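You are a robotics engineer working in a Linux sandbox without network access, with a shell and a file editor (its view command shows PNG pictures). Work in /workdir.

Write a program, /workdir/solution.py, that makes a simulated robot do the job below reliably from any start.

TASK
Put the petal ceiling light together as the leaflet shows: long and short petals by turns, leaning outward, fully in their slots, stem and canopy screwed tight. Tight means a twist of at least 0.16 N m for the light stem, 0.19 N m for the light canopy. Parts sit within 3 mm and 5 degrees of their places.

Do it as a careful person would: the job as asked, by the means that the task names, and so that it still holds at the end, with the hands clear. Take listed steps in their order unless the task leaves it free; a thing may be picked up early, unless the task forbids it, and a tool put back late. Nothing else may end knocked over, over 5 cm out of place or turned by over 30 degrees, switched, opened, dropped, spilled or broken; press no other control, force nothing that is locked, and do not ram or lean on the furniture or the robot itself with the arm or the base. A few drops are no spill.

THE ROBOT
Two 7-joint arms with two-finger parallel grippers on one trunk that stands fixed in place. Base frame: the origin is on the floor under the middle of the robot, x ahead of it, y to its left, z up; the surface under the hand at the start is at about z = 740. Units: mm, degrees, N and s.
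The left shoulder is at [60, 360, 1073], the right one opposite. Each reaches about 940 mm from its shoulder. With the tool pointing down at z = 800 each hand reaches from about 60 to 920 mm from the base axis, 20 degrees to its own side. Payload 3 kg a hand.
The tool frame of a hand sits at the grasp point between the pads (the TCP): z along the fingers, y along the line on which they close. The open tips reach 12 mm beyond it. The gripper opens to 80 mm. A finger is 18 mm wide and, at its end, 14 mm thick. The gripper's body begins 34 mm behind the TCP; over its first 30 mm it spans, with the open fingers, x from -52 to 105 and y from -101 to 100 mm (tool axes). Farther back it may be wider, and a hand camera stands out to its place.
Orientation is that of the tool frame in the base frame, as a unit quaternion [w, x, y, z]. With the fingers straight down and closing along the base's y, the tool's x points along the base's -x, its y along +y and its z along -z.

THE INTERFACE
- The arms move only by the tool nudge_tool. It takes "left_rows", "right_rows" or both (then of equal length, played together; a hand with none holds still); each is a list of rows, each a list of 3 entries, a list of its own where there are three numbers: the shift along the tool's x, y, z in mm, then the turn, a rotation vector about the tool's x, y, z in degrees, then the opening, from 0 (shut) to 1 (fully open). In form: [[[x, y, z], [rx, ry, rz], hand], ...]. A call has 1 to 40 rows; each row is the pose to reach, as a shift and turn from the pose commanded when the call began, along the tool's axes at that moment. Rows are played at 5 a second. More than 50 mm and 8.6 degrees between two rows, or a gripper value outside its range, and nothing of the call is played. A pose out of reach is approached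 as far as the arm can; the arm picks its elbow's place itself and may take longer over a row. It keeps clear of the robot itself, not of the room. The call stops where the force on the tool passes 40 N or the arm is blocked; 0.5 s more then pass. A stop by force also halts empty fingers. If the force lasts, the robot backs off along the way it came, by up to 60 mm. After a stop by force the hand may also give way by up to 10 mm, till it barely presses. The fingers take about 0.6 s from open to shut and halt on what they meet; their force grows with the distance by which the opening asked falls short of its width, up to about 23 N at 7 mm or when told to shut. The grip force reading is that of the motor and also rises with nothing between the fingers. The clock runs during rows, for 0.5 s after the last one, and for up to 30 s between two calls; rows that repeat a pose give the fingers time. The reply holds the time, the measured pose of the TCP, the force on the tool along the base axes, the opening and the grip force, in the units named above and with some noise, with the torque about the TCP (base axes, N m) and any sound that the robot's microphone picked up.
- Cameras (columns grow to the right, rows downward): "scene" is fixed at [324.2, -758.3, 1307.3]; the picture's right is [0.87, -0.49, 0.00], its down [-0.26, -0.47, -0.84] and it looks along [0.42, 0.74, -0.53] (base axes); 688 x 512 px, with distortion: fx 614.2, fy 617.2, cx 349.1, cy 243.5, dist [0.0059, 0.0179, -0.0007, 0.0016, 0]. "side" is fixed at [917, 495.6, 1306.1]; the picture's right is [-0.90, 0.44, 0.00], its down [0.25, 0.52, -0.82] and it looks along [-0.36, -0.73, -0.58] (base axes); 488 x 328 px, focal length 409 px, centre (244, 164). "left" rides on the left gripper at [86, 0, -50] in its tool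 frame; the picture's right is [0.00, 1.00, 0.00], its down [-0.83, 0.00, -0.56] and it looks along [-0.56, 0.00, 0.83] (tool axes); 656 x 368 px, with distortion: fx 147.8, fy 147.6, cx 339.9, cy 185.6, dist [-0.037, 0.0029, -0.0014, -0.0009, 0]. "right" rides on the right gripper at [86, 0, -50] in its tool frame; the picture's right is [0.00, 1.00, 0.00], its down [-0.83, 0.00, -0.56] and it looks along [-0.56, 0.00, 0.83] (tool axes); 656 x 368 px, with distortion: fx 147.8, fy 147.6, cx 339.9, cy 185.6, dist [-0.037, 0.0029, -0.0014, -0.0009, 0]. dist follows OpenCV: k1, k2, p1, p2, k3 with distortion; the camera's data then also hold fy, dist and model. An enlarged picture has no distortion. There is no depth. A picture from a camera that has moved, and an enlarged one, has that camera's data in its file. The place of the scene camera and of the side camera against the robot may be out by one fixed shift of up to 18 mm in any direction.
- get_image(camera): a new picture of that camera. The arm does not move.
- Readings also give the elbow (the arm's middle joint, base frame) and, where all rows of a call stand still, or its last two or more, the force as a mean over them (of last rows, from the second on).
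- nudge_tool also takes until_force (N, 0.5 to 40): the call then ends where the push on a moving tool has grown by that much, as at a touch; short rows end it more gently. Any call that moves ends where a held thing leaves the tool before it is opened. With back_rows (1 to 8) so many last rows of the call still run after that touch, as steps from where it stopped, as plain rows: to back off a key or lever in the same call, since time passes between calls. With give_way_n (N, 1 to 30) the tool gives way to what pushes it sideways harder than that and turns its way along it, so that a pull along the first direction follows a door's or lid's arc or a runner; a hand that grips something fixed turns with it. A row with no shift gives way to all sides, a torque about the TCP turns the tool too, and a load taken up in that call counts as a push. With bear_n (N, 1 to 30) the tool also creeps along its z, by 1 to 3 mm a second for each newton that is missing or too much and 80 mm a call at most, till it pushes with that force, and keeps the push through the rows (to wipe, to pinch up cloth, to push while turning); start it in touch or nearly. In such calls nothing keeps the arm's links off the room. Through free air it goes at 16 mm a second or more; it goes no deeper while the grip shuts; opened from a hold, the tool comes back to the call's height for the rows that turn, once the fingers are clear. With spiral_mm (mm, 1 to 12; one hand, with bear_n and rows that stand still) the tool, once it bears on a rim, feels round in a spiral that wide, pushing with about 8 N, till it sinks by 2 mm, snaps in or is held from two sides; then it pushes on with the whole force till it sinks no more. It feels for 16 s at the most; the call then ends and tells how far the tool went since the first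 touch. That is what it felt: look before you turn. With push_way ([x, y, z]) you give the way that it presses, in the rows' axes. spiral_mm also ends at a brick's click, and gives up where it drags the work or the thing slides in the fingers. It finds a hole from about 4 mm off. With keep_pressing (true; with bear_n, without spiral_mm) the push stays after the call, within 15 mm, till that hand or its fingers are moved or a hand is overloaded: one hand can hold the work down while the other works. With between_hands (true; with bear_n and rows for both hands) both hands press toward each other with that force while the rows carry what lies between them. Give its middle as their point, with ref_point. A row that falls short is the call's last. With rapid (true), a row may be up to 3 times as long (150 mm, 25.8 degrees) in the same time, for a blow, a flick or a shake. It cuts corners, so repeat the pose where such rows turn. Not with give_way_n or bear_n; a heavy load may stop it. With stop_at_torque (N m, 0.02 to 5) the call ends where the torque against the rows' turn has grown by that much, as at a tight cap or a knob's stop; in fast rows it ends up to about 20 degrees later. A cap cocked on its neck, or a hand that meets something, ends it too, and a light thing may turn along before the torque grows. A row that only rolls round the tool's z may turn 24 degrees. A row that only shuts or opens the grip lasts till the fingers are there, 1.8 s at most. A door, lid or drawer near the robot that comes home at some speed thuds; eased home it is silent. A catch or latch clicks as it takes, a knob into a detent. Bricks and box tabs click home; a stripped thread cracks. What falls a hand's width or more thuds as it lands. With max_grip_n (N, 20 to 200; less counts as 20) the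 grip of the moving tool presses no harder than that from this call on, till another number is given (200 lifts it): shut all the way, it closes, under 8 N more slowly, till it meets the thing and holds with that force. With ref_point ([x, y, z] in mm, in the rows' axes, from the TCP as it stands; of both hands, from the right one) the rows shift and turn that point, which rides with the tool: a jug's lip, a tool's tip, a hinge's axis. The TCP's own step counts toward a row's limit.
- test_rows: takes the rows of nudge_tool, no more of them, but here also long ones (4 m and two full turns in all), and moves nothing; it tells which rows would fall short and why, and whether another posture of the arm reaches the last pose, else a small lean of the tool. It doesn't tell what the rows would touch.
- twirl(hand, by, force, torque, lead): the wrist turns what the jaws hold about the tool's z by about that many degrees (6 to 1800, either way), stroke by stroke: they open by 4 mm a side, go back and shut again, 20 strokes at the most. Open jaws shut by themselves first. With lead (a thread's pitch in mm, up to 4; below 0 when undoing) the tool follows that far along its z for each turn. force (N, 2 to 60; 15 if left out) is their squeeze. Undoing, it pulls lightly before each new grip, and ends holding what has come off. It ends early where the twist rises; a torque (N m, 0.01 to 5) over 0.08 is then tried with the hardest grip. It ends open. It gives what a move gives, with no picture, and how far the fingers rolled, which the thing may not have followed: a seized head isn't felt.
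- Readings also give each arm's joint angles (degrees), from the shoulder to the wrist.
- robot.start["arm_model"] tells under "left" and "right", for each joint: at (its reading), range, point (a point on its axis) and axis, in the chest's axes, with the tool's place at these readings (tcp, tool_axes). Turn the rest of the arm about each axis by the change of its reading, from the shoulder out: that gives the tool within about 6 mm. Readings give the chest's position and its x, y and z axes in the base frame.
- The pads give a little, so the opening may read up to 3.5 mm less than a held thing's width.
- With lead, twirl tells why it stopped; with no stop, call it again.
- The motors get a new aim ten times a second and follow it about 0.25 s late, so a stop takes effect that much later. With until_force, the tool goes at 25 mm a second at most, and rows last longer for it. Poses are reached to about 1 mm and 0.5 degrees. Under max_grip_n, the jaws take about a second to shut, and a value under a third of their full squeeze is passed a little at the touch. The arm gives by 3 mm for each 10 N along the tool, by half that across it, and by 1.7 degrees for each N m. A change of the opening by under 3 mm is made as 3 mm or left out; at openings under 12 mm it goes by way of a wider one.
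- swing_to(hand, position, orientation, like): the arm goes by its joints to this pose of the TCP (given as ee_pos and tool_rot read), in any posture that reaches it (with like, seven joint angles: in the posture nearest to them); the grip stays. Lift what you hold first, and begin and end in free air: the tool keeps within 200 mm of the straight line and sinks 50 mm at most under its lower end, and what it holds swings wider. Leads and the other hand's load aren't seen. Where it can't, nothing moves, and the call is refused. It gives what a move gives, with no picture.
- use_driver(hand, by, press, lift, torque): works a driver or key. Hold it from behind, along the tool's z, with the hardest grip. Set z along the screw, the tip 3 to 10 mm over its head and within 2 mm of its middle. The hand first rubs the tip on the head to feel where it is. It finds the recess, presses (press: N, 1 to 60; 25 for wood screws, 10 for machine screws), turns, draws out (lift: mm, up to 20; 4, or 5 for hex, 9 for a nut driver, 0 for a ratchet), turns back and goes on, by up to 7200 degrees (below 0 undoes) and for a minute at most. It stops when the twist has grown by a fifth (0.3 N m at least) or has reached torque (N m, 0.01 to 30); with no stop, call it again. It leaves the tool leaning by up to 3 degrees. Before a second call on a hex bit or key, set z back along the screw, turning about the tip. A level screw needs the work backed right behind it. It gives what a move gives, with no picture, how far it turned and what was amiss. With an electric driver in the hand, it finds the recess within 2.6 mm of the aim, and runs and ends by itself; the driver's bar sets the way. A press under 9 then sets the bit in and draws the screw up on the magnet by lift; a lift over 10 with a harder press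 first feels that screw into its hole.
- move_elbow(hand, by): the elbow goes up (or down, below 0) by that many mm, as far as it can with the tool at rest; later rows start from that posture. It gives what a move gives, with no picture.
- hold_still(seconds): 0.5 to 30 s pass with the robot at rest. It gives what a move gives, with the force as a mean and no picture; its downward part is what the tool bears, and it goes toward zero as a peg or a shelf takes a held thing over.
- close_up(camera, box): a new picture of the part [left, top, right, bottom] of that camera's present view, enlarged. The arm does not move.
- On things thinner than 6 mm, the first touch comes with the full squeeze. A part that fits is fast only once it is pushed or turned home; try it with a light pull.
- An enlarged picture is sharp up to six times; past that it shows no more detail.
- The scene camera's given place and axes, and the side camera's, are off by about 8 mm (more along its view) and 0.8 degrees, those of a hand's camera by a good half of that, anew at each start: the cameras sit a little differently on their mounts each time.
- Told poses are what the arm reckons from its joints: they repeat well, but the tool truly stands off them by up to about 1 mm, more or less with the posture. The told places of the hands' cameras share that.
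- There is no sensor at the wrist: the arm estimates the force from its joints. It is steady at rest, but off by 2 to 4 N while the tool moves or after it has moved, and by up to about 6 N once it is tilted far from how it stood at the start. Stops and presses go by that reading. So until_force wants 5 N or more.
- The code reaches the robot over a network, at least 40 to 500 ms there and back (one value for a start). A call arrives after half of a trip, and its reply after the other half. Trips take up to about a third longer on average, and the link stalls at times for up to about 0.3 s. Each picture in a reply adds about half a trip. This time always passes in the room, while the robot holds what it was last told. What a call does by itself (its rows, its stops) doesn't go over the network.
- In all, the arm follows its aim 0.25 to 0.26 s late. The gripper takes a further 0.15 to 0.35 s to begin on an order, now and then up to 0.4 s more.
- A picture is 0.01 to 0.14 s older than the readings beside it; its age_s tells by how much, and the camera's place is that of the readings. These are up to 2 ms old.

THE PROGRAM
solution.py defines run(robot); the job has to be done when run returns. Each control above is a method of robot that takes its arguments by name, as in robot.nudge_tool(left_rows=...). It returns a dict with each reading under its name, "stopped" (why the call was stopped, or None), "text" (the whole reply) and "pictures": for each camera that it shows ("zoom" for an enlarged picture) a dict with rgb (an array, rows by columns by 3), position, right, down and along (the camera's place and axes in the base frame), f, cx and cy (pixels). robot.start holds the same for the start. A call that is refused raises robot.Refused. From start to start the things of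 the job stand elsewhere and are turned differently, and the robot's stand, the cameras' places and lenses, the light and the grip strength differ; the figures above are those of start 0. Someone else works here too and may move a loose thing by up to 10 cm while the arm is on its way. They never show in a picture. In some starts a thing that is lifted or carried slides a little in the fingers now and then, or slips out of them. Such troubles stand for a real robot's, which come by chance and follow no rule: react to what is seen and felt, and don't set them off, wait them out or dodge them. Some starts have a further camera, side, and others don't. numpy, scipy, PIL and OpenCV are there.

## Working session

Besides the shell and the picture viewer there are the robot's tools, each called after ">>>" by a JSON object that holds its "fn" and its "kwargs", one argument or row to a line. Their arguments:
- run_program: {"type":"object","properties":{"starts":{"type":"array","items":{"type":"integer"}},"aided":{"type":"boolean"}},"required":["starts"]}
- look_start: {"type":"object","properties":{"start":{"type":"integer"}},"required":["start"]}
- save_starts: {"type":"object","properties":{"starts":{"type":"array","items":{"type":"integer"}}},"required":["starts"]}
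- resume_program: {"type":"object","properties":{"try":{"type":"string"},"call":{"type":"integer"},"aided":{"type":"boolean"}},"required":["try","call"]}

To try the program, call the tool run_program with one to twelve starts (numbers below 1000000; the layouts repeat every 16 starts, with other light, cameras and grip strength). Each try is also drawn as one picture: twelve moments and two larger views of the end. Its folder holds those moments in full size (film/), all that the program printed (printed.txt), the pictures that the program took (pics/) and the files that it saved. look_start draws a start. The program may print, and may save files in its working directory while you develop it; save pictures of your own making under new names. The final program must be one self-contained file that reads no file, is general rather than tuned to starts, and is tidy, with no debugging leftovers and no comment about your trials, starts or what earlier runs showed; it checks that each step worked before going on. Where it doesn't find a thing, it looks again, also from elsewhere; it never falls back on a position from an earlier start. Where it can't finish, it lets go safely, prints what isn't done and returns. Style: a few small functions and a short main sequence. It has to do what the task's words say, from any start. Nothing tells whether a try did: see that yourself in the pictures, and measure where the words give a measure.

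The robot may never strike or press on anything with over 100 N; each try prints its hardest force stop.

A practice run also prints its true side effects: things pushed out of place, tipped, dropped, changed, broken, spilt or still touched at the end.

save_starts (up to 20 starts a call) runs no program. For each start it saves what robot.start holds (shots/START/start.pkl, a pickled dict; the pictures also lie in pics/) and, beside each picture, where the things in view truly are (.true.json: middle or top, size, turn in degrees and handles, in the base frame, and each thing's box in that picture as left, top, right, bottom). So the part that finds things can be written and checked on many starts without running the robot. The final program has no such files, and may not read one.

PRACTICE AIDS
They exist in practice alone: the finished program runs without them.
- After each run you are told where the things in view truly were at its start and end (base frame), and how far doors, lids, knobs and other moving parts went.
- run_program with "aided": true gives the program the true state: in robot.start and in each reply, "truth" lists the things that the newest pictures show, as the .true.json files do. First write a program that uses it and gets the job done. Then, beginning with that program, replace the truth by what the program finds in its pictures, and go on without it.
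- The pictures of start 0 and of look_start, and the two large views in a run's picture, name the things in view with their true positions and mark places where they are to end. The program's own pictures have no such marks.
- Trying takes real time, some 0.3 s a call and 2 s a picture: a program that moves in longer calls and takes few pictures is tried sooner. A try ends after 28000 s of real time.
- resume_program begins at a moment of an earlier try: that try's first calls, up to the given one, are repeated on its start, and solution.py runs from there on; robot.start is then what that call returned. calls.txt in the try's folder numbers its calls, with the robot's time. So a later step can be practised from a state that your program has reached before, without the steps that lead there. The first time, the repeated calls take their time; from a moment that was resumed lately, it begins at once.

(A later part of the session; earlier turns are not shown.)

```bash
cd /workdir && cat src/15_search.py src/20_kinematics.py src/25_room.py src/30_arm.py
```

```text
# ---------------------------------------------------------------- searching the table

class Votes:
    """For each cell over the table, up to a height, the share of the views that show a colour there."""

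    def __init__(self, views, images, height, cell=4.0):
        low = self.low = np.array([295, -700, TABLE + 2])
        self.cell = cell
        size = np.ceil(((1040, 780, TABLE + height) - low) / cell).astype(int) + 1
        total, self.count = np.zeros((2, size[2], size[0], size[1]), np.float32)
        rows, columns = np.ogrid[:size[0], :size[1]]
        for view, image in zip(views, images):
            lens = pose(axes=[[view.focal, 0, view.centre[0]], [0, view.focal, view.centre[1]], [0, 0, 1]])
            layers = np.dstack([image, 1 - view.nearness]).astype(np.float32)
            for level in range(size[2]):
                plane = [[0, cell, low[0]], [cell, 0, low[1]], [0, 0, low[2] + level * cell], [0, 0, 1]]
                warp = (lens @ inverse(view.pose))[:3] @ plane
                seen = cv2.warpPerspective(layers, warp, (size[1], size[0]), flags=cv2.WARP_INVERSE_MAP)
                depth = (warp[2, 0] * columns + warp[2, 2]).astype(np.float32) + np.float32(warp[2, 1] * rows)
                shown = ((1 - seen[..., 1]) * (depth - cell) < 1) & (depth > 20)
                total[level] += seen[..., 0] * shown
                self.count[level] += shown
        self.count = np.moveaxis(self.count, 0, 2)
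        self.share = np.ascontiguousarray((np.moveaxis(total, 0, 2) + 0.15) / (self.count + 0.4))
        self.share[[0, -1]] = self.share[:, [0, -1]] = self.share[..., -1] = 0

    def places(self, cells):
        return np.argwhere(cells) * self.cell + self.low

    def mean_at(self, poses, points, share):
        """The mean share at the points of a body, for many poses of it."""
        cells = (moved(poses.astype(np.float32), np.float32(points)) - np.float32(self.low)) / self.cell + 0.5
        index = np.ravel_multi_index(np.moveaxis(cells.astype(np.int32), -1, 0), share.shape, mode="clip")
        return (share.ravel()[index] * (cells[..., 2] > -1)).mean(-1)


def spread_out(points, count):
    """So many of the points, as far from each other as may be."""
    chosen, distance = [], length(points - points.mean(0))
    for _ in range(count):
        chosen.append(points[distance.argmax()])
        distance = np.minimum(distance if len(chosen) > 1 else np.inf, length(points - chosen[-1]))
    return np.array(chosen)


def many_poses(places, rotations):
    out = np.tile(np.eye(4), (len(places), 1, 1))
    out[:, :3, 3], out[:, :3, :3] = places, rotations.as_matrix()
    return out


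def probes(shape, height):
    """Points on the shape and points just off its sharp edges, up to a height."""
    points, _, one, other = np.swapaxes(shape.edges, 0, 1)
    around = (points + 8 * unit(one + other))[((one * other).sum(1) < 0.7) & (points[:, 2] < height)]
    around[:, 2] = np.maximum(around[:, 2], shape.skin[:, 2].min())
    return spread_out(shape.skin[shape.skin[:, 2] < height], 70), spread_out(around, 50)


def local_best(poses, scores, centre, count):
    """Which poses are among the `count` best in their neighbourhood, best first."""
    order = np.argsort(-scores)
    cells = np.floor(moved(poses[order], centre[None])[:, 0, :2] / 40) @ (1, 1000)
    rank = np.tril(cells[:, None] == cells, -1).sum(1)
    return order[(rank < count) & (scores[order] > 0.1)]


def likely_poses(shape, votes, stances):
    """Poses at which the shape fills cells of its colour and ends where they end, best first.

    `stances` are the ways it may stand on the table; with none it may lie any way.
    """
    inside, around = probes(shape, (votes.share.shape[2] - 3) * votes.cell if stances else np.inf)
    seeds, centre = thinned(votes.places(votes.share > 0.65), 14), inside.mean(0)
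    if stances:
        seeds, stances = thinned(seeds * (1, 1, 0), 14) + TABLE * UP, np.array(stances)
        spread = np.array([8, 8, 1, 0, 0, 4 * (len(stances) > 3)])
    else:
        anchor = shape.skin[length(shape.skin - centre).argmin()]
        stances = many_poses(np.zeros((1200, 3)), Rotation.random(1200, random_state=0)) @ shift(*-anchor)
        spread = np.array([6, 6, 6, 12, 12, 12])
    if len(seeds) == 0:
        return []
    random = np.random.default_rng(0)
    seeds, blurred = random.permutation(seeds)[:2000], ndimage.gaussian_filter(ndimage.maximum_filter(votes.share, 3), 1)
    scores = np.array([votes.mean_at(shift(*seed) @ stances, inside[:20], blurred) for seed in seeds])
    poses = np.array([shift(*seed) @ stances[k] for seed, row in zip(seeds, scores) for k in np.argsort(-row)[:2]])
    for size in np.geomspace(1, 0.15, 12):
        steps = random.normal(size=(20, 6)) * spread * size * (np.arange(20) > 0)[:, None]
        steps = many_poses(steps[:, :3], Rotation.from_rotvec(steps[:, 3:], degrees=True))
        trials = poses[:, None] @ (shift(*centre) @ steps @ shift(*-centre))
        scores = votes.mean_at(trials, inside, votes.share) - 0.6 * votes.mean_at(trials, around, votes.share)
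        poses = trials[np.arange(len(trials)), scores.argmax(1)]
        poses = poses[local_best(poses, scores.max(1), centre, 8 + 30 * size ** 2)]
    return list(poses)


def apart(shape, one, other):
    """How far two poses of a shape differ, on average over its skin."""
    points = shape.skin[::max(1, len(shape.skin) // 100)]
    return cKDTree(moved(one, shape.skin)).query(moved(other, points))[0].mean()


def best_views(views, shape, where, count):
    points = moved(where, shape.skin[::10])
    worth = [view.shows(points).mean() * view.focal / length(points - view.pose[:3, 3]).mean() for view in views]
    return [views[k] for k in np.argsort(worth)[::-1][:count] if worth[k] > 0]


def fill(shape, where, views):
    """How much of the shape shows in its own colour, counted in whole views."""
    points = moved(where, shape.skin[::max(1, len(shape.skin) // 150)])
    return sum(np.mean(view.at(view.colour(shape.colour), view.project(points)) * view.shows(points)) for view in views)


def look_alikes(shape):
    """Changes of a pose that leave much of the outline as it was."""
    if shape is HUB:
        return [turn(z=angle) for angle in range(0, 36, 9)]
    if shape is LEAFLET:
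        return [shift(y=step) for step in sorted(range(-98, 99, 14), key=abs)]
    if shape not in PETALS:
        return [shift(z=step) for step in (0, -8, 8)]
    middle = shape.skin.mean(0)
    chord, *others = np.linalg.svd(shape.skin - middle, full_matrices=False)[2]
    turns = [chord * angle for angle in (0, 180, 35, -35, 145, -145)] + [axis * 180 for axis in others]
    return [shift(*middle) @ turn(*by) @ shift(*-middle) for by in turns]


def fit_likeliest(shape, poses, views, leeway):
    """Fit the first pose and its rivals at that place; gives the result and the poses elsewhere."""
    middles = moved(np.array(poses), shape.middle[None])[:, 0]
    near, rivals = length(middles - middles[0]) < 0.5 * shape.radius, []
    for where in itertools.compress(poses, near):
        if len(rivals) < 5 and all(apart(shape, where, rival) > 2.5 for rival in rivals):
            rivals.append(where)
    views = best_views(views, shape, poses[0], 6)
    where, support = best_fit(shape, rivals, views, leeway)
    where, support = best_fit(shape, [where @ change for change in look_alikes(shape)], views, leeway)
    return where, support, list(itertools.compress(poses, ~near))


def search(shape, views, count, height, stances=None):
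    """Up to `count` poses of a shape below a height. Each find is blanked out, so that it counts once."""
    found, doubtful, before = [], [], -1

    def shows(where):
        return (moved(where, shape.vertices)[:, 2].min() > TABLE - 9 and
                fill(shape, where, best_views(views, shape, where, 5)) > min(1, (80 / shape.radius) ** 2))

    while before < len(found) < count:
        before = len(found)
        poses = likely_poses(shape, Votes(views, [view.colour(shape.colour) for view in views], height), stances)
        for _ in range(count - before + 3):
            if poses and len(found) < count:
                where, support, poses = fit_likeliest(shape, poses, views, UPRIGHT if stances else FREE)
                if support > 0.55 and shows(where):
                    found.append(where)
                    views = [view.without([(shape, where)]) for view in views]
                    poses = list(filter(shows, poses))
                elif support > 0.35:
                    doubtful.append((support, where))
    for _, where in sorted(doubtful, key=lambda pair: -pair[0]):
        if len(found) < count and shows(where):
            found.append(where)
            views = [view.without([(shape, where)]) for view in views]
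    return found


def find_clutter(views):
    """Points that fill whatever else stands on the table, in views with the known things blanked out."""
    votes = Votes(views, [1 - view.colour("table") for view in views], 200, cell=5)
    filled = (votes.share > 0.8) & (votes.count >= 2)
    filled = ndimage.binary_opening(filled, np.ones((2, 2, 1)))
    filled[..., 0] = filled[..., 1]
    return votes.places(np.logical_and.accumulate(filled, axis=2))


# ---------------------------------------------------------------- what the arms can reach

class Kinematics:
    """Forward and inverse kinematics of one arm, for many poses at once."""

    REST = np.array([10.0, 15.0, 5.0, 110.0, 0.0, 55.0])
    MARGIN = np.array([[10, 10, 10, 38, 10, 8, 6], [10, 10, 10, 8, 10, 8, 6]])

    def __init__(self, model, chest):
        self.at = np.array(model["at"])
        self.points = moved(chest, model["point"])
        self.axes = unit(model["axis"]) @ chest[:3, :3].T
        self.tool = chest @ pose(model["tcp"], Rotation.from_matrix(np.transpose(model["tool_axes"])).as_matrix())
        self.low, self.high = np.transpose(model["range"]) + self.MARGIN * [[1], [-1]]

    def forward(self, joints):
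        """The tool's poses, and the points and axes of the joints."""
        total, points, axes = np.tile(np.eye(4), (len(joints), 1, 1)), [], []
        for point, axis, angles in zip(self.points, self.axes, np.radians(joints - self.at).T):
            points.append(total[:, :3, :3] @ point + total[:, :3, 3])
            axes.append(total[:, :3, :3] @ axis)
            cross, step = np.cross(np.eye(3), axis), np.tile(np.eye(4), (len(joints), 1, 1))
            step[:, :3, :3] += np.multiply.outer(np.sin(angles), cross)
            step[:, :3, :3] += np.multiply.outer(1 - np.cos(angles), cross @ cross)
            step[:, :3, 3] = point - step[:, :3, :3] @ point
            total = total @ step
        return total @ self.tool, np.stack(points, 1), np.stack(axes, 1)

    def solve(self, goals):
        """Joint angles near the rest posture for tool poses, and which poses are within reach."""
        goals = np.reshape(goals, (-1, 4, 4))
        joints = np.tile(np.r_[self.REST, 0], (len(goals), 1))
        for pull in np.r_[np.full(14, 0.3), np.zeros(5)]:
            tools, points, axes = self.forward(joints)
            error = np.c_[goals[:, :3, 3] - tools[:, :3, 3], 200 * (goals[:, :3, 2] - tools[:, :3, 2])]
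            rates = np.radians(np.dstack([np.cross(axes, tools[:, None, :3, 3] - points),
                                          200 * np.cross(axes, tools[:, None, :3, 2])]))[:, :6]
            gram = rates @ np.swapaxes(rates, 1, 2) + 0.03 * np.eye(6)
            wanted = rates @ error[..., None] + 0.03 * pull * (self.REST - joints[:, :6])[..., None]
            step = np.linalg.solve(gram, wanted)[..., 0]
            step *= 25 / np.maximum(25, abs(step).max(1, keepdims=True))
            joints[:, :6] = np.clip(joints[:, :6] + step, self.low[:6], self.high[:6])
        across = np.einsum("nij,ni->nj", tools[:, :3, :2], goals[:, :3, 0])
        roll = np.degrees(np.arctan2(across[:, 1], across[:, 0])) * np.sign(self.axes[6] @ self.tool[:3, 2])
        joints[:, 6] = (roll - self.low[6]) % 360 + self.low[6]
        return joints, (length(error) < 2) & (joints[:, 6] < self.high[6])


# ---------------------------------------------------------------- room for the hands

def hand_boxes(gap):
    """Low and high corners of the hand's parts; the wider ones get a margin."""
    boxes = np.array(FINGER + PALM, float) + np.outer([0, 0, 0, 0, 3, 4, 4, 4, 4], (-1, 1))[:, None]
    boxes[:len(FINGER), 1] += gap / 2
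    return boxes[..., 0], boxes[..., 1]


def hand_room(tool, gap, points):
    """How far a hand is from the nearest of the points, up to 25 mm."""
    low, high = hand_boxes(gap)
    local = (points - tool[:3, 3]) @ tool[:3, :3]
    local[:, 1] = abs(local[:, 1])
    local = local[(local < (135, 135, 37)).all(1) & (local[:, 0] > -85)]
    return np.maximum(low[:, None] - local, local - high[:, None]).max(2).min(initial=25)


def hand_height(tool, gap):
    """How far the lowest point of a hand is above the table."""
    up = tool[2, :3] * (1, -np.sign(tool[2, 1]), 1)
    return tool[2, 3] + np.minimum(*(corners * up for corners in hand_boxes(gap))).sum(1).min() - TABLE


def arm_balls(kinematics, joints):
    """Middles of balls that fill the wrist and the forearm, for many postures."""
    tools, points, _ = kinematics.forward(joints)
    elbow, wrist, last = points[:, 3:4], points[:, 4:5], moved(tools, [(0, 0, -207)])
    return np.concatenate([last, wrist + np.linspace(0, 1, 6)[:, None] * (elbow - wrist)], 1)


def arm_skin(kinematics, joints, tool, gap):
    """Points on a hand and its forearm."""
    ball = ARM_RADIUS * Rotation.random(60, random_state=0).as_matrix()[:, 0]
    links = arm_balls(kinematics, joints[None])[0][:, None] + ball
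    return np.vstack([skin_of(hand_solids(tool, gap)), links.reshape(-1, 3)])


def skin_of(solids):
    return np.vstack([np.zeros((0, 3))] + [moved(where, shape.skin) for shape, where in solids])


class Obstacles:
    """The table and points above it that an arm has to keep clear of."""

    def __init__(self, points):
        self.points, self.tree = points, cKDTree(points, balanced_tree=False)

    def near(self, place, radius):
        return self.points[length(self.points - place) < radius]

    def room_at(self, points, most=25):
        """How far the points are from the nearest obstacle."""
        distances = self.tree.query(points, distance_upper_bound=most)[0]
        return np.minimum(distances, points[..., 2] - TABLE).min(-1, initial=most)

    def room_for(self, kinematics, joints, tools, gap):
        """How far a hand and its arm are from the nearest obstacle, for many poses."""
        places = tools[:, :3, 3]
        points = self.near(places[0], 320 + length(places - places[0]).max()) if len(tools) else None
        hand = [min(hand_room(tool, gap, points), hand_height(tool, gap)) for tool in tools]
        return np.minimum(hand, self.room_at(arm_balls(kinematics, joints), ARM_RADIUS + 25) - ARM_RADIUS)


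# ---------------------------------------------------------------- the arms

class Arm:
    """One arm with its camera. `grip` is the pose of the held thing in the tool frame."""

    def __init__(self, cell, name):
        start = cell.readings
        self.cell, self.name, self.side = cell, name, 1 if name == "left" else -1
        chest = pose(start["chest position"], np.transpose(start["chest axes"]))
        self.kinematics = Kinematics(start["arm_model"][name], chest)
        self.camera, self.lens = Camera(name), start["pictures"][name]
        self.mount = inverse(self.tool) @ told_pose(self.lens)
        self.opening, self.held, self.grip = 80.0, None, None

    @property
    def tool(self):
        w, x, y, z = self.cell.readings[self.name + "_tool_rot"]
        return pose(self.cell.readings[self.name + "_ee_pos"], Rotation.from_quat([x, y, z, w]).as_matrix())

    @property
    def joints(self):
        return np.array(self.cell.readings[self.name + "_joint angles"])

    @property
    def gap(self):
        return self.cell.readings[self.name + "_finger_gap"]

    @property
    def other(self):
        return next(arm for arm in self.cell.arms if arm is not self)

    def hold(self, where):
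        """Note that the held thing is at this pose now."""
        self.held.pose, self.grip = where, inverse(self.tool) @ where

    def play(self, steps, **options):
        """Play rows of shifts and turns; gives why they were stopped, if they were."""
        rows = [[list(map(float, step[:3])), list(map(float, step[3:])), self.opening / 80] for step in steps]
        return self.cell.call("nudge_tool", **{self.name + "_rows": rows}, **options)["stopped"]

    def set_opening(self, opening):
        self.opening = min(float(opening), 80.0)
        self.play(np.zeros((2, 6)))

    def follow(self, tools):
        for first in range(0, len(tools), 20):
            stopped = self.play([twist(inverse(self.tool) @ tool) for tool in tools[first:first + 20]])
            if stopped:
                raise Lost(f"the {self.name} arm was stopped: {stopped}")

    def move(self, goal, step=15.0, within=1.5):
        """Go straight to a pose."""
        for _ in range(3):
            way = twist(inverse(self.tool) @ goal)
            if max(length(way[:3]), length(way[3:])) < within:
                return
            self.follow([self.tool @ untwist(part) for part in parts_of(way, step)])
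        if length(self.tool[:3, 3] - goal[:3, 3]) > 4:
            raise Trouble(f"the {self.name} arm falls short")

    def touch(self, goal, force=6.0, step=1.5):
        """Go slowly towards a pose till something is met twice in one place; gives the way that is left."""
        for _ in range(4):
            before = self.tool
            stopped = self.play(parts_of(twist(inverse(before) @ goal), step), until_force=force)
            if not stopped or length(self.tool[:3, 3] - before[:3, 3]) < 1:
                break
        return length(self.tool[:3, 3] - goal[:3, 3])

    def back_off(self, distance):
        self.move(self.tool @ shift(z=-distance))

    def raised(self, tool, height):
        """A pose brought up to a height, and a little nearer to the shoulder."""
        rise = height - tool[2, 3]
        inwards = unit((self.kinematics.points[0] - tool[:3, 3]) * (1, 1, 0))
        return shift(*rise * (UP + 0.3 * inwards * (length(tool[:2, 3]) > 550))) @ tool

    def way_through(self, stops):
        """Postures and poses, a row apart, that lead through the stops by even joint motion."""
        joints, reached = self.kinematics.solve(stops)
        if not reached.all():
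            return [], []
        corners = np.vstack([self.joints, joints])
        joints = np.vstack([np.linspace(a, b, 400) for a, b in zip(corners, corners[1:])])
        tools = self.kinematics.forward(joints)[0]
        changes = np.diff(tools, axis=0)
        turns = np.degrees(np.linalg.norm(changes[:, :3, :3], axis=(1, 2)) / 2 ** 0.5)
        rows = np.cumsum(np.maximum(length(changes[:, :3, 3]) / 22, turns / 5.5))
        chosen = np.searchsorted(rows, np.linspace(0, rows[-1], int(rows[-1]) + 2))
        return joints[chosen], np.concatenate([tools[chosen[:-1]], [stops[-1]]])

    def room(self, obstacles, tools, joints=None, gap=None):
        """How far the arm and what it holds are from the nearest obstacle, for many poses."""
        joints, reached = self.kinematics.solve(tools) if joints is None else (joints, True)
        room = obstacles.room_for(self.kinematics, joints, tools, self.gap if gap is None else gap)
        if self.held:
            room = np.minimum(room, obstacles.room_at(moved(tools @ self.grip, self.held.shape.probe)))
        return np.where(reached, room, -np.inf)

    def way_out(self, obstacles, tool):
        """The pose with the most room that can be reached from a tight spot by a straight shift."""
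        ways = np.array([UP] + [moved(spin @ turn(y=lean), UP) for lean in (30, 60, 85) for spin in spins(30)])
        spans = np.array([0, 8, 16, 28, 42, 60, 80, 105, 130])
        tools = np.array([[shift(*span * way) @ tool for span in spans] for way in ways])
        rooms = np.array([self.room(obstacles, line) for line in tools])
        worst = np.minimum(np.minimum.accumulate(rooms, axis=1), min(rooms[0, 0], 8))
        worth = rooms + 20 * worst + np.outer(0.04 * ways[:, 2] - 0.02, spans)
        return tools.reshape(-1, 4, 4)[worth.argmax()]

    def travel(self, goal):
        """Go to a pose by a clear way: over the things, and first out of tight spots, if need be."""
        obstacles, first, last = self.cell.obstacles(self, but=self.held), [self.tool], [goal]
        for widening, wanted in ((0.15, 16), (0.1, 16), (0.03, 10), (0, 4)):
            for height in (0, 860, 930, 1000, 1070, 1140):
                over = [self.raised(end, height) for end in (first[-1], last[0]) if end[2, 3] < height]
                joints, tools = self.way_through(first[1:] + over + last)
                if len(tools):
                    room = self.room(obstacles, tools, joints)
                    near = np.min([room[k] + widening * length(tools[:, :3, 3] - tools[k, :3, 3]) for k in (0, -1)], 0)
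                    if (room >= np.minimum(near, wanted) - 1.5).all() and room[-1] > 2:
                        self.follow(tools[1:])
                        return self.move(goal, within=3)
            first, last = first + [self.way_out(obstacles, first[-1])], [self.way_out(obstacles, last[0])] + last
        raise Lost(f"the {self.name} arm has no clear way")

    def park(self):
        rest = shift(310, 570 * self.side, 1090) @ downward()
        if length(self.tool[:3, 3] - rest[:3, 3]) > 10:
            self.travel(rest)

    def picture(self, box):
        reply = self.cell.call("close_up", camera=self.name, box=[int(edge) for edge in box])
        own = hand_solids(self.tool, self.gap)[:2 * len(FINGER) + 1]
        return View(self.camera, reply["pictures"]["zoom"]).among(own + hand_solids(self.other.tool, self.other.gap))

    def picture_of(self, thing, margin=12.0):
        """An enlarged picture of a thing with a margin of so many mm."""
        points = moved(thing.pose, thing.shape.probe)[:, None] + margin * np.r_[np.eye(3), -np.eye(3)]
        seen = moved(inverse(self.tool @ self.mount @ self.camera.offset), points.reshape(-1, 3))
        slopes = np.clip(seen[:, :2] / np.maximum(seen[:, 2:], 10), -1.3, 1.3)
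        pixels = slopes * (1 + self.lens["dist"][0] * (slopes ** 2).sum(1, keepdims=True)) * self.lens["f"]
        pixels += (self.lens["cx"], self.lens["cy"])
        size = np.array(self.lens["rgb"].shape[1::-1])
        middle, half = (pixels.min(0) + pixels.max(0)) / 2, np.maximum(np.ptp(pixels, axis=0) / 2, 35)
        return self.picture([*np.clip(middle - half, 0, size - 40), *np.clip(middle + half, 40, size)])

    def strain(self, tools):
        """How awkward poses are for this arm, endless where out of reach, and the postures for them."""
        joints, reached = self.kinematics.solve(tools)
        spare = np.minimum(joints - self.kinematics.low, self.kinematics.high - joints)
        strain = ramp(spare, 25, 0).sum(1) + (length(joints[:, :6] - Kinematics.REST) / 130) ** 2
        return np.where(reached, strain, np.inf), joints


def parts_of(way, step):
    """A shift and turn in growing parts, no more than a step apart."""
    count = int(max(length(way[:3]) / step, length(way[3:]) / 5)) + 1
    return np.outer(np.linspace(0, 1, min(count, 40) + 1)[1:], way)


# ---------------------------------------------------------------- what is on the table

class Thing:
    """A thing with its pose; `seat` is its place on the hub once it has been seen to sit there."""

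    def __init__(self, shape, where):
        self.shape, self.pose, self.seat, self.tried = shape, where, None, []

    def solids(self):
        return [(shape, self.pose) for shape in [self.shape] + {HUB: [POST], LEAFLET: [FOOT]}.get(self.shape, [])]


class Cell:
    """The robot, its latest readings and what is known of the table."""

    def __init__(self, robot):
        self.robot, self.readings = robot, dict(robot.start)
        self.things, self.clutter, self.surveys = [], np.zeros((0, 3)), 0
        self.arms = [Arm(self, name) for name in HANDS]

    def call(self, control, **arguments):
        try:
            reply = getattr(self.robot, control)(**arguments)
        except self.robot.Refused as refusal:
            raise Trouble(f"{control} was refused: {refusal}") from refusal
        self.readings.update(reply)
        for arm in self.arms:
            if arm.held:
                arm.held.pose = arm.tool @ arm.grip
        return reply

    def of(self, shape):
        return [thing for thing in self.things if thing.shape is shape]

    def mounted(self, shape=None):
        return [thing for thing in self.things if thing.seat is not None and shape in (None, thing.shape)]

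    @property
    def hub(self):
        if not self.of(HUB):
            raise Trouble("the hub is not to be seen")
        return self.of(HUB)[0]

    def put(self, thing, where):
        """Note a thing's new pose; what sits on the hub goes along with it."""
        change = where @ inverse(thing.pose)
        for each in [thing] + (self.mounted() if thing.shape is HUB else []):
            each.pose = change @ each.pose

    def solids(self, but=None):
        return [solid for thing in self.things for solid in thing.solids() if thing is not but or solid[0] is POST]

    def obstacles(self, arm, but=None):
        other = arm.other
        points = skin_of(self.solids(but)), self.clutter, arm_skin(other.kinematics, other.joints, other.tool, other.gap)
        return Obstacles(np.vstack(points))

    def refit(self, thing, views, changes=(np.eye(4),), leeway=FREE, enough=SURE):
        """A thing's pose and its support in views, starting from changes of its known pose."""
        views = [view.among(self.solids(but=thing)) for view in views]
        return best_fit(thing.shape, [thing.pose @ change for change in changes], views, leeway, enough)
```

```bash
cd /workdir && cat src/35_looking.py src/40_grasps.py
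```

```text
# ---------------------------------------------------------------- looking

STANDING = [shift(z=height) for height in (0, 8, 22)]
# Shape, how many there are, the height up to which it is searched for, and how it may stand.
SOUGHT = [(HUB, 1, 40, spins(6, 36)), (RACK, 2, 35, spins(6, 180)), (BOARD, 1, 20, spins(6, 180)),
          (LEAFLET, 2, 25, [shift(-15)]), (RING, 1, 70, STANDING), (STEM, 1, 160, STANDING),
          (CANOPY, 1, 70, STANDING), (SHORT, 5, 135, None), (LONG, 5, 170, None)]


def survey(cell):
    """Pictures of the whole table from both hands, each time from somewhat other places."""
    views, offset = [], np.array([(0, 0, 0), (30, 70, 10), (-20, -70, 20)][cell.surveys % 3])
    cell.surveys += 1
    for arm, lanes in zip(cell.arms, ((-480, -300, -120), (380, 210, 40))):
        arm.other.park()
        stations, own = [(330, 1100, -20, 170), (500, 1100, -15, 170), (650, 1075, 0, 145)], []
        for y in lanes:
            for x, z, pitch, row in stations:
                arm.travel(shift(*offset + (x, y, z)) @ downward(0, pitch) @ shift(*-arm.mount[:3, 3]))
                own.append(arm.picture([170, row - 97, 510, row + 97]))
            stations.reverse()
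        arm.camera.learn_table_colour(own)
        views += own
    return views


def learn_camera(cell, arm, survey_views):
    """Find how the camera sits on its mount, by turning the hand over the hub."""
    hub, views, yaws = cell.hub, [], [90, 0, -90, -180]
    x, y = hub.pose[:2, 3] - arm.kinematics.points[0, :2]
    arm.other.park()
    for height in (250, 145):
        for yaw in yaws:
            tool = shift(*hub.pose[:2, 3], TABLE + height) @ downward(np.degrees(np.arctan2(y, x)) + arm.side * yaw)
            arm.travel(shift(*-unit([x, y, 0]) * max(0, np.hypot(x, y) - 750)) @ tool)
            views.append(arm.picture_of(hub, 18))
        yaws.reverse()
    views += best_views([view for view in survey_views if view.camera is arm.camera], HUB, hub.pose, 4)
    where = calibrate(arm.camera, hub.pose, views, (12, 12, 9, 7, 5, 4, 3, 2))
    where, _ = best_fit(HUB, [where @ change for change in look_alikes(HUB)], views[3:6], UPRIGHT)
    where = calibrate(arm.camera, where, views, (2, 1, 0.6, 0.6))
    if fit(HUB, where, views[:8], (1,), UPRIGHT)[1] < 0.6:
        arm.camera.offset = np.eye(4)
        raise Trouble("the hub is not where it was seen")
    cell.put(hub, where)
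    arm.camera.learnt = True


def find_hub(cell, views):
    """Search each camera's views apart, as the cameras may not agree yet."""
    _, _, height, stances = SOUGHT[0]
    for arm in cell.arms:
        own = [view for view in views if view.camera is arm.camera]
        for where in search(HUB, own, 1, height, stances):
            yield fit(HUB, where, best_views(own, HUB, where, 6), (2,), UPRIGHT)[1], where


def still_there(cell, thing, views):
    views = best_views(views, thing.shape, thing.pose, 6)
    where, support = cell.refit(thing, views, leeway=FREE if thing.shape in PARTS else UPRIGHT)
    if thing.seat is None and thing.shape is not HUB:
        thing.pose = where
    return support > 0.45 or (thing.seat is not None and thing.shape not in PETALS)


def take_stock(cell):
    """Look over the whole table; forget what is no longer where it was, and search for what is missing."""
    views = survey(cell)
    if not all(arm.camera.learnt for arm in cell.arms):
        cell.things = [Thing(HUB, where) for _, where in sorted(find_hub(cell, views), key=lambda pair: pair[0])[-1:]]
        for arm in reversed(cell.arms):
            learn_camera(cell, arm, views)
    cell.things = [thing for thing in cell.things if still_there(cell, thing, views)]
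    if not cell.of(HUB):
        cell.things = [thing for thing in cell.things if thing.seat is None]
    for shape, count, height, stances in SOUGHT:
        for ways in [stances] + [None] * (shape in (RING, STEM, CANOPY)):
            if len(cell.of(shape)) < count:
                alike = [solid for solid in cell.solids() if look_the_same(solid[0], shape)]
                open_views = [view.among(cell.solids()).without(alike) for view in views]
                found = search(shape, open_views, count - len(cell.of(shape)), height, ways)
                cell.things += [Thing(shape, where) for where in found]
    cell.clutter = find_clutter([view.without(cell.solids()) for view in views])


def look_the_same(one, other):
    colours = {one.colour, other.colour}
    return len(colours) == 1 or colours in ({"canopy", "brass"}, {"canopy", "white"})


def views_of(cell, arm, thing, count=2):
    """Pictures of a thing from well different sides."""
    middle, sights, views = moved(thing.pose, thing.shape.middle), [], []
    back = shift(z=-90 - 0.8 * thing.shape.radius)
    tools = np.array([shift(*middle + (0, 0, rise)) @ downward(yaw, pitch) @ back
                      for yaw in range(0, 360, 15) for pitch in (-20, 0, 15, 30) for rise in (0, 60)])
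    strain, joints = arm.strain(tools)
    room = cell.obstacles(arm).room_for(arm.kinematics, joints, tools, arm.gap)
    eyes = (tools @ arm.mount)[:, :3, 3]
    lines = middle + np.linspace(0.15, 0.8, 12)[:, None] * (eyes - middle)[:, None]
    blocked = ramp(cell.obstacles(arm, but=thing).room_at(lines), 20, 5)
    cost = np.where(room > 15, strain + 2 * blocked + length(eyes - middle) / 100, np.inf)
    for _ in range(count):
        alike = sum(5 * ramp(unit(eyes - middle) @ sight, 0.7, 1) for sight in sights)
        best = np.argmin(cost + alike + length(joints - arm.joints) / 150)
        if np.isinf(cost[best]):
            raise Trouble(f"the {thing.shape.name} cannot be looked at")
        arm.travel(tools[best])
        sights.append(unit(eyes[best] - middle))
        views.append(arm.picture_of(thing, 15))
    return views


def locate(cell, thing, views):
    """Bring a thing's pose up to date; it is forgotten if the views don't show it."""
    changes = look_alikes(thing.shape) if thing.shape is not HUB else [np.eye(4)]
    where, support = cell.refit(thing, views, changes, FREE if thing.shape is not HUB else LEVEL)
    if support < 0.5:
        if thing.shape is not HUB:
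            cell.things.remove(thing)
        raise Lost(f"the {thing.shape.name} is not where it was")
    cell.put(thing, where)


SLIDES = [(0, 0, 0, 0, 9, 0), (0, 0, 0, 12, 0, 0), (0, 0, 7, 0, 0, 0), (0, 0, 0, 0, 0, 15), (0, 0, 0, 0, 20, 0),
          (0, 0, 0, 26, 0, 0), (0, 0, 0, 0, 32, 0), (0, 0, 0, 0, 45, 0)]


def look_at_held(cell, arm, views=None):
    """Find how the thing sits in the hand, also when it has slid or turned there; tells whether it was seen."""
    thing = arm.held
    if arm.gap < 0.6:
        raise Lost(f"the {thing.shape.name} is not in the {arm.name} hand")
    slides = [np.eye(4)] + [untwist(sign * np.array(slide)) for slide in SLIDES for sign in (1, -1)]
    changes = [inverse(arm.grip) @ slide @ arm.grip for slide in slides]
    for margin in (30,) if views else (10, 45):
        looks = views or [arm.picture_of(thing, margin)]
        where, support = cell.refit(thing, looks, changes, FREE if len(looks) > 1 else ONE_EYED, 0.62)
        if support > (0.62 if margin == 10 else 0.52):
            arm.hold(where)
            return True
    return False
# ---------------------------------------------------------------- grasps and seats

Grasp = collections.namedtuple("Grasp", "tool width opening cost final")
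Grasp.__doc__ = "A tool pose in a part's frame; `final` grasps are those with which the part can be mounted."


def grasps_about(shape, frame, width, cost, depths, leans=((0, 0),), extras=(12,), angles=range(0, 360, 15), final=False):
    """Grasps that close along the y of a frame, coming from the given angles round it.

    A lean is a roll and a yaw by which the fingers stand askew to the faces that they meet.
    """
    for angle, flip, depth in itertools.product(angles, (0, 180), depths):
        square = frame @ turn(y=angle) @ turn(z=flip)
        if hand_room(square @ shift(z=-depth), width + 3, shape.skin) > 0:
            for (roll, yaw), extra in itertools.product(leans, extras):
                lowest = depth + abs(roll) * width / 115
                if lowest < 10.6:
                    odd = ramp(lowest, 5, 10) + abs(roll) / 25 + abs(yaw) / 12 + abs(extra - extras[0]) / 15
                    tool = square @ turn(x=roll) @ turn(z=yaw) @ shift(z=-depth)
                    yield Grasp(tool, width, width + extra, cost + odd + final * abs(angle) / 60, final)


def petal_grasps(shape):
    spine = np.c_[shape.spine[:, 0], np.zeros(len(shape.spine)), shape.spine[:, 1]]
    widest, tab = shape.spine[:, 2].argmax(), shift(z=-11.5)
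    askew = list(itertools.product((0, -10, 10, -20, 20, -28, 28), (0, -12, 12, -24, 24)))
    rolled = [(roll, 0) for roll in range(-30, 31, 15)]
    yield from grasps_about(shape, tab, TAB_WIDTH, 0, (2, 5, 7.5, 9.5), askew, (12, 8))
    yield from grasps_about(shape, shift(*spine[widest]), shape.spine[widest, 2], 0.3, (2, 5, 7.5), askew[:15], (12, 7, 20))
    yield from grasps_about(shape, tab @ turn(z=90), 3, 0.3, (2, 5), rolled, (17,))
    for a, b in zip(spine[2:-1], spine[3:]):
        yield from grasps_about(shape, tool_pose((a + b) / 2, a - b, np.cross(a - b, (0, 1, 0))), 2, 0.3, (0, 6),
                                rolled, (18,), (60, 75, 90, 105, 120, 240, 255, 270, 285, 300))
    a, b = spine[-2:]
    tip = tool_pose(b + unit(a - b) * (length(a - b) - 8), a - b, np.cross(a - b, (0, 1, 0)))
    yield from grasps_about(shape, tip, 2, 0, (3,), extras=(20,), angles=range(-45, 46, 15), final=True)


def round_grasps(shape):
    width = 2 * shape.vertices[:, 0].max()
    heights = {RING: (22, 15, 8), STEM: (118, 60, 12), CANOPY: (28,)}[shape]
    for height in heights:
        frame = shift(z=height) @ turn(y=180)
        yield from grasps_about(shape, frame, width, 1, (1, 6), extras=(14, 8))
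        if height == heights[0]:
            angles = (0,) if shape in SCREWED else range(-30, 31, 10)
            yield from grasps_about(shape, frame, width, 0, (1,), extras=(14, 8), angles=angles, final=True)


@functools.cache
def grasps_of(shape):
    return sorted(petal_grasps(shape) if shape in PETALS else round_grasps(shape), key=lambda grasp: grasp.cost)


def free_seats(cell, shape):
    """The poses on the hub that a part may take next; short and long petals go by turns."""
    if shape not in PETALS:
        return [spin @ shift(z=SEAT_HEIGHT[shape]) for spin in spins(15)]
    seats = [slot @ shift(z=TAB_LENGTH - ENTRY[shape]) for slot in SLOTS]
    taken = {k: thing.shape for k, seat in enumerate(seats) for thing in cell.mounted() if np.allclose(thing.seat, seat)}
    return [seat for k, seat in enumerate(seats)
            if k not in taken and all(((k - j) % 2 == 0) == (other is shape) for j, other in taken.items())]


def seat_costs(cell, arm, thing, holds):
    """How hard it is to bring a part to each free seat, for each tool pose in the part's frame."""
    seats = cell.hub.pose @ np.array(free_seats(cell, thing.shape))
    tools = (seats @ np.array(holds)[:, None]).reshape(-1, 4, 4)
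    strain, joints = arm.strain(tools)
    strain = np.maximum(strain, arm.strain(shift(z=ENTRY[thing.shape] + HOVER) @ tools)[0])
    gap = 22 if thing.shape in PETALS else 2 * thing.shape.vertices[:, 0].max() + 12
    obstacles, reached = Obstacles(skin_of(cell.solids(but=thing))), np.isfinite(strain)
    if reached.any():
        room = obstacles.room_for(arm.kinematics, joints[reached], tools[reached], gap)
        strain[reached] += np.where(room > 2, ramp(room, 10, 2), np.inf)
    return strain.reshape(len(holds), len(seats))


def final_grasps(cell, arm, thing):
    """The grasps with which an arm could mount a part, with the cost of that added."""
    grasps = [grasp for grasp in grasps_of(thing.shape) if grasp.final]
    costs = seat_costs(cell, arm, thing, [grasp.tool for grasp in grasps]).min(1)
    return [grasp._replace(cost=grasp.cost + cost) for grasp, cost in zip(grasps, costs) if np.isfinite(cost)]


def beside(shape, hold, gap, grasps):
    """Those of the grasps that a hand can come in for while the other holds the part and then draws back."""
    fingers = [(finger, where @ shift(z=-back)) for finger, where in hand_solids(hold, gap + 14) for back in (0, 40)]
    points = np.vstack([moved(where, part.probe) for part, where in fingers] + [shape.skin])
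    points = points[length(points - shape.middle) < 300]
    return (grasp for grasp in grasps if hold[:3, 2] @ grasp.tool[:3, 2] < 0.6 and
            all(hand_room(grasp.tool @ shift(z=-back), grasp.opening, points) > 4.5 for back in (0, 25, 50, 100)))


def best_grasp(cell, arm, thing):
    """The cheapest grasp, with its cost, by which an arm can take a thing from where it is."""
    onward = final_grasps(cell, arm.other, thing)
    grasps = [grasp._replace(cost=grasp.cost + 4) for grasp in grasps_of(thing.shape) if not grasp.final]
    grasps += final_grasps(cell, arm, thing)
    if thing.shape not in PETALS:
        grasps = [grasp._replace(tool=spin @ grasp.tool) for spin in spins(10) for grasp in grasps]
    tools = thing.pose @ np.array([grasp.tool for grasp in grasps])
    costs = np.array([grasp.cost for grasp in grasps]) + 5 * (1 + tools[:, 2, 2]) + doubts(thing, tools)
    order = [k for k in np.argsort(costs) if tools[k, 2, 2] < -0.35 and hand_height(tools[k], grasps[k].opening) > 0.8]
    obstacles, best = cell.obstacles(arm), (np.inf, None)
    points = obstacles.near(moved(thing.pose, thing.shape.middle), 380)
    for batch in (order[first:first + 150] for first in range(0, len(order), 150)):
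        if costs[batch[0]] > best[0]:
            break
        strain, joints = arm.strain(tools[batch])
        strain = np.maximum(strain, arm.strain(tools[batch] @ shift(z=-APPROACH))[0])
        strain[obstacles.room_at(arm_balls(arm.kinematics, joints), ARM_RADIUS + 5) < ARM_RADIUS] = np.inf
        for k, cost in zip(batch, costs[batch] + strain):
            grasp, room = grasps[k], 25
            for back, spare in ((0, 0), (APPROACH / 4, 0), (APPROACH / 2, 0), (APPROACH, 3)):
                if cost + 2 * ramp(room, 5, 1) < best[0] and room > 1:
                    room = min(room, hand_room(tools[k] @ shift(z=-back), grasp.opening, points) - spare)
            cost += 2 * ramp(room, 5, 1)
            if cost < best[0] and room > 1:
                if thing.shape in PETALS and not grasp.final:
                    cost += 3 * (not any(beside(thing.shape, grasp.tool, grasp.width, onward)))
                best = min(best, (cost, grasp), key=lambda option: option[0])
    return best


def doubts(thing, tools):
    """An added cost for grasps like those that have been tried in vain."""
    return sum(3.0 * (length(tools[:, :3, 3] - tool[:3, 3]) < 15) for tool in thing.tried)
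```

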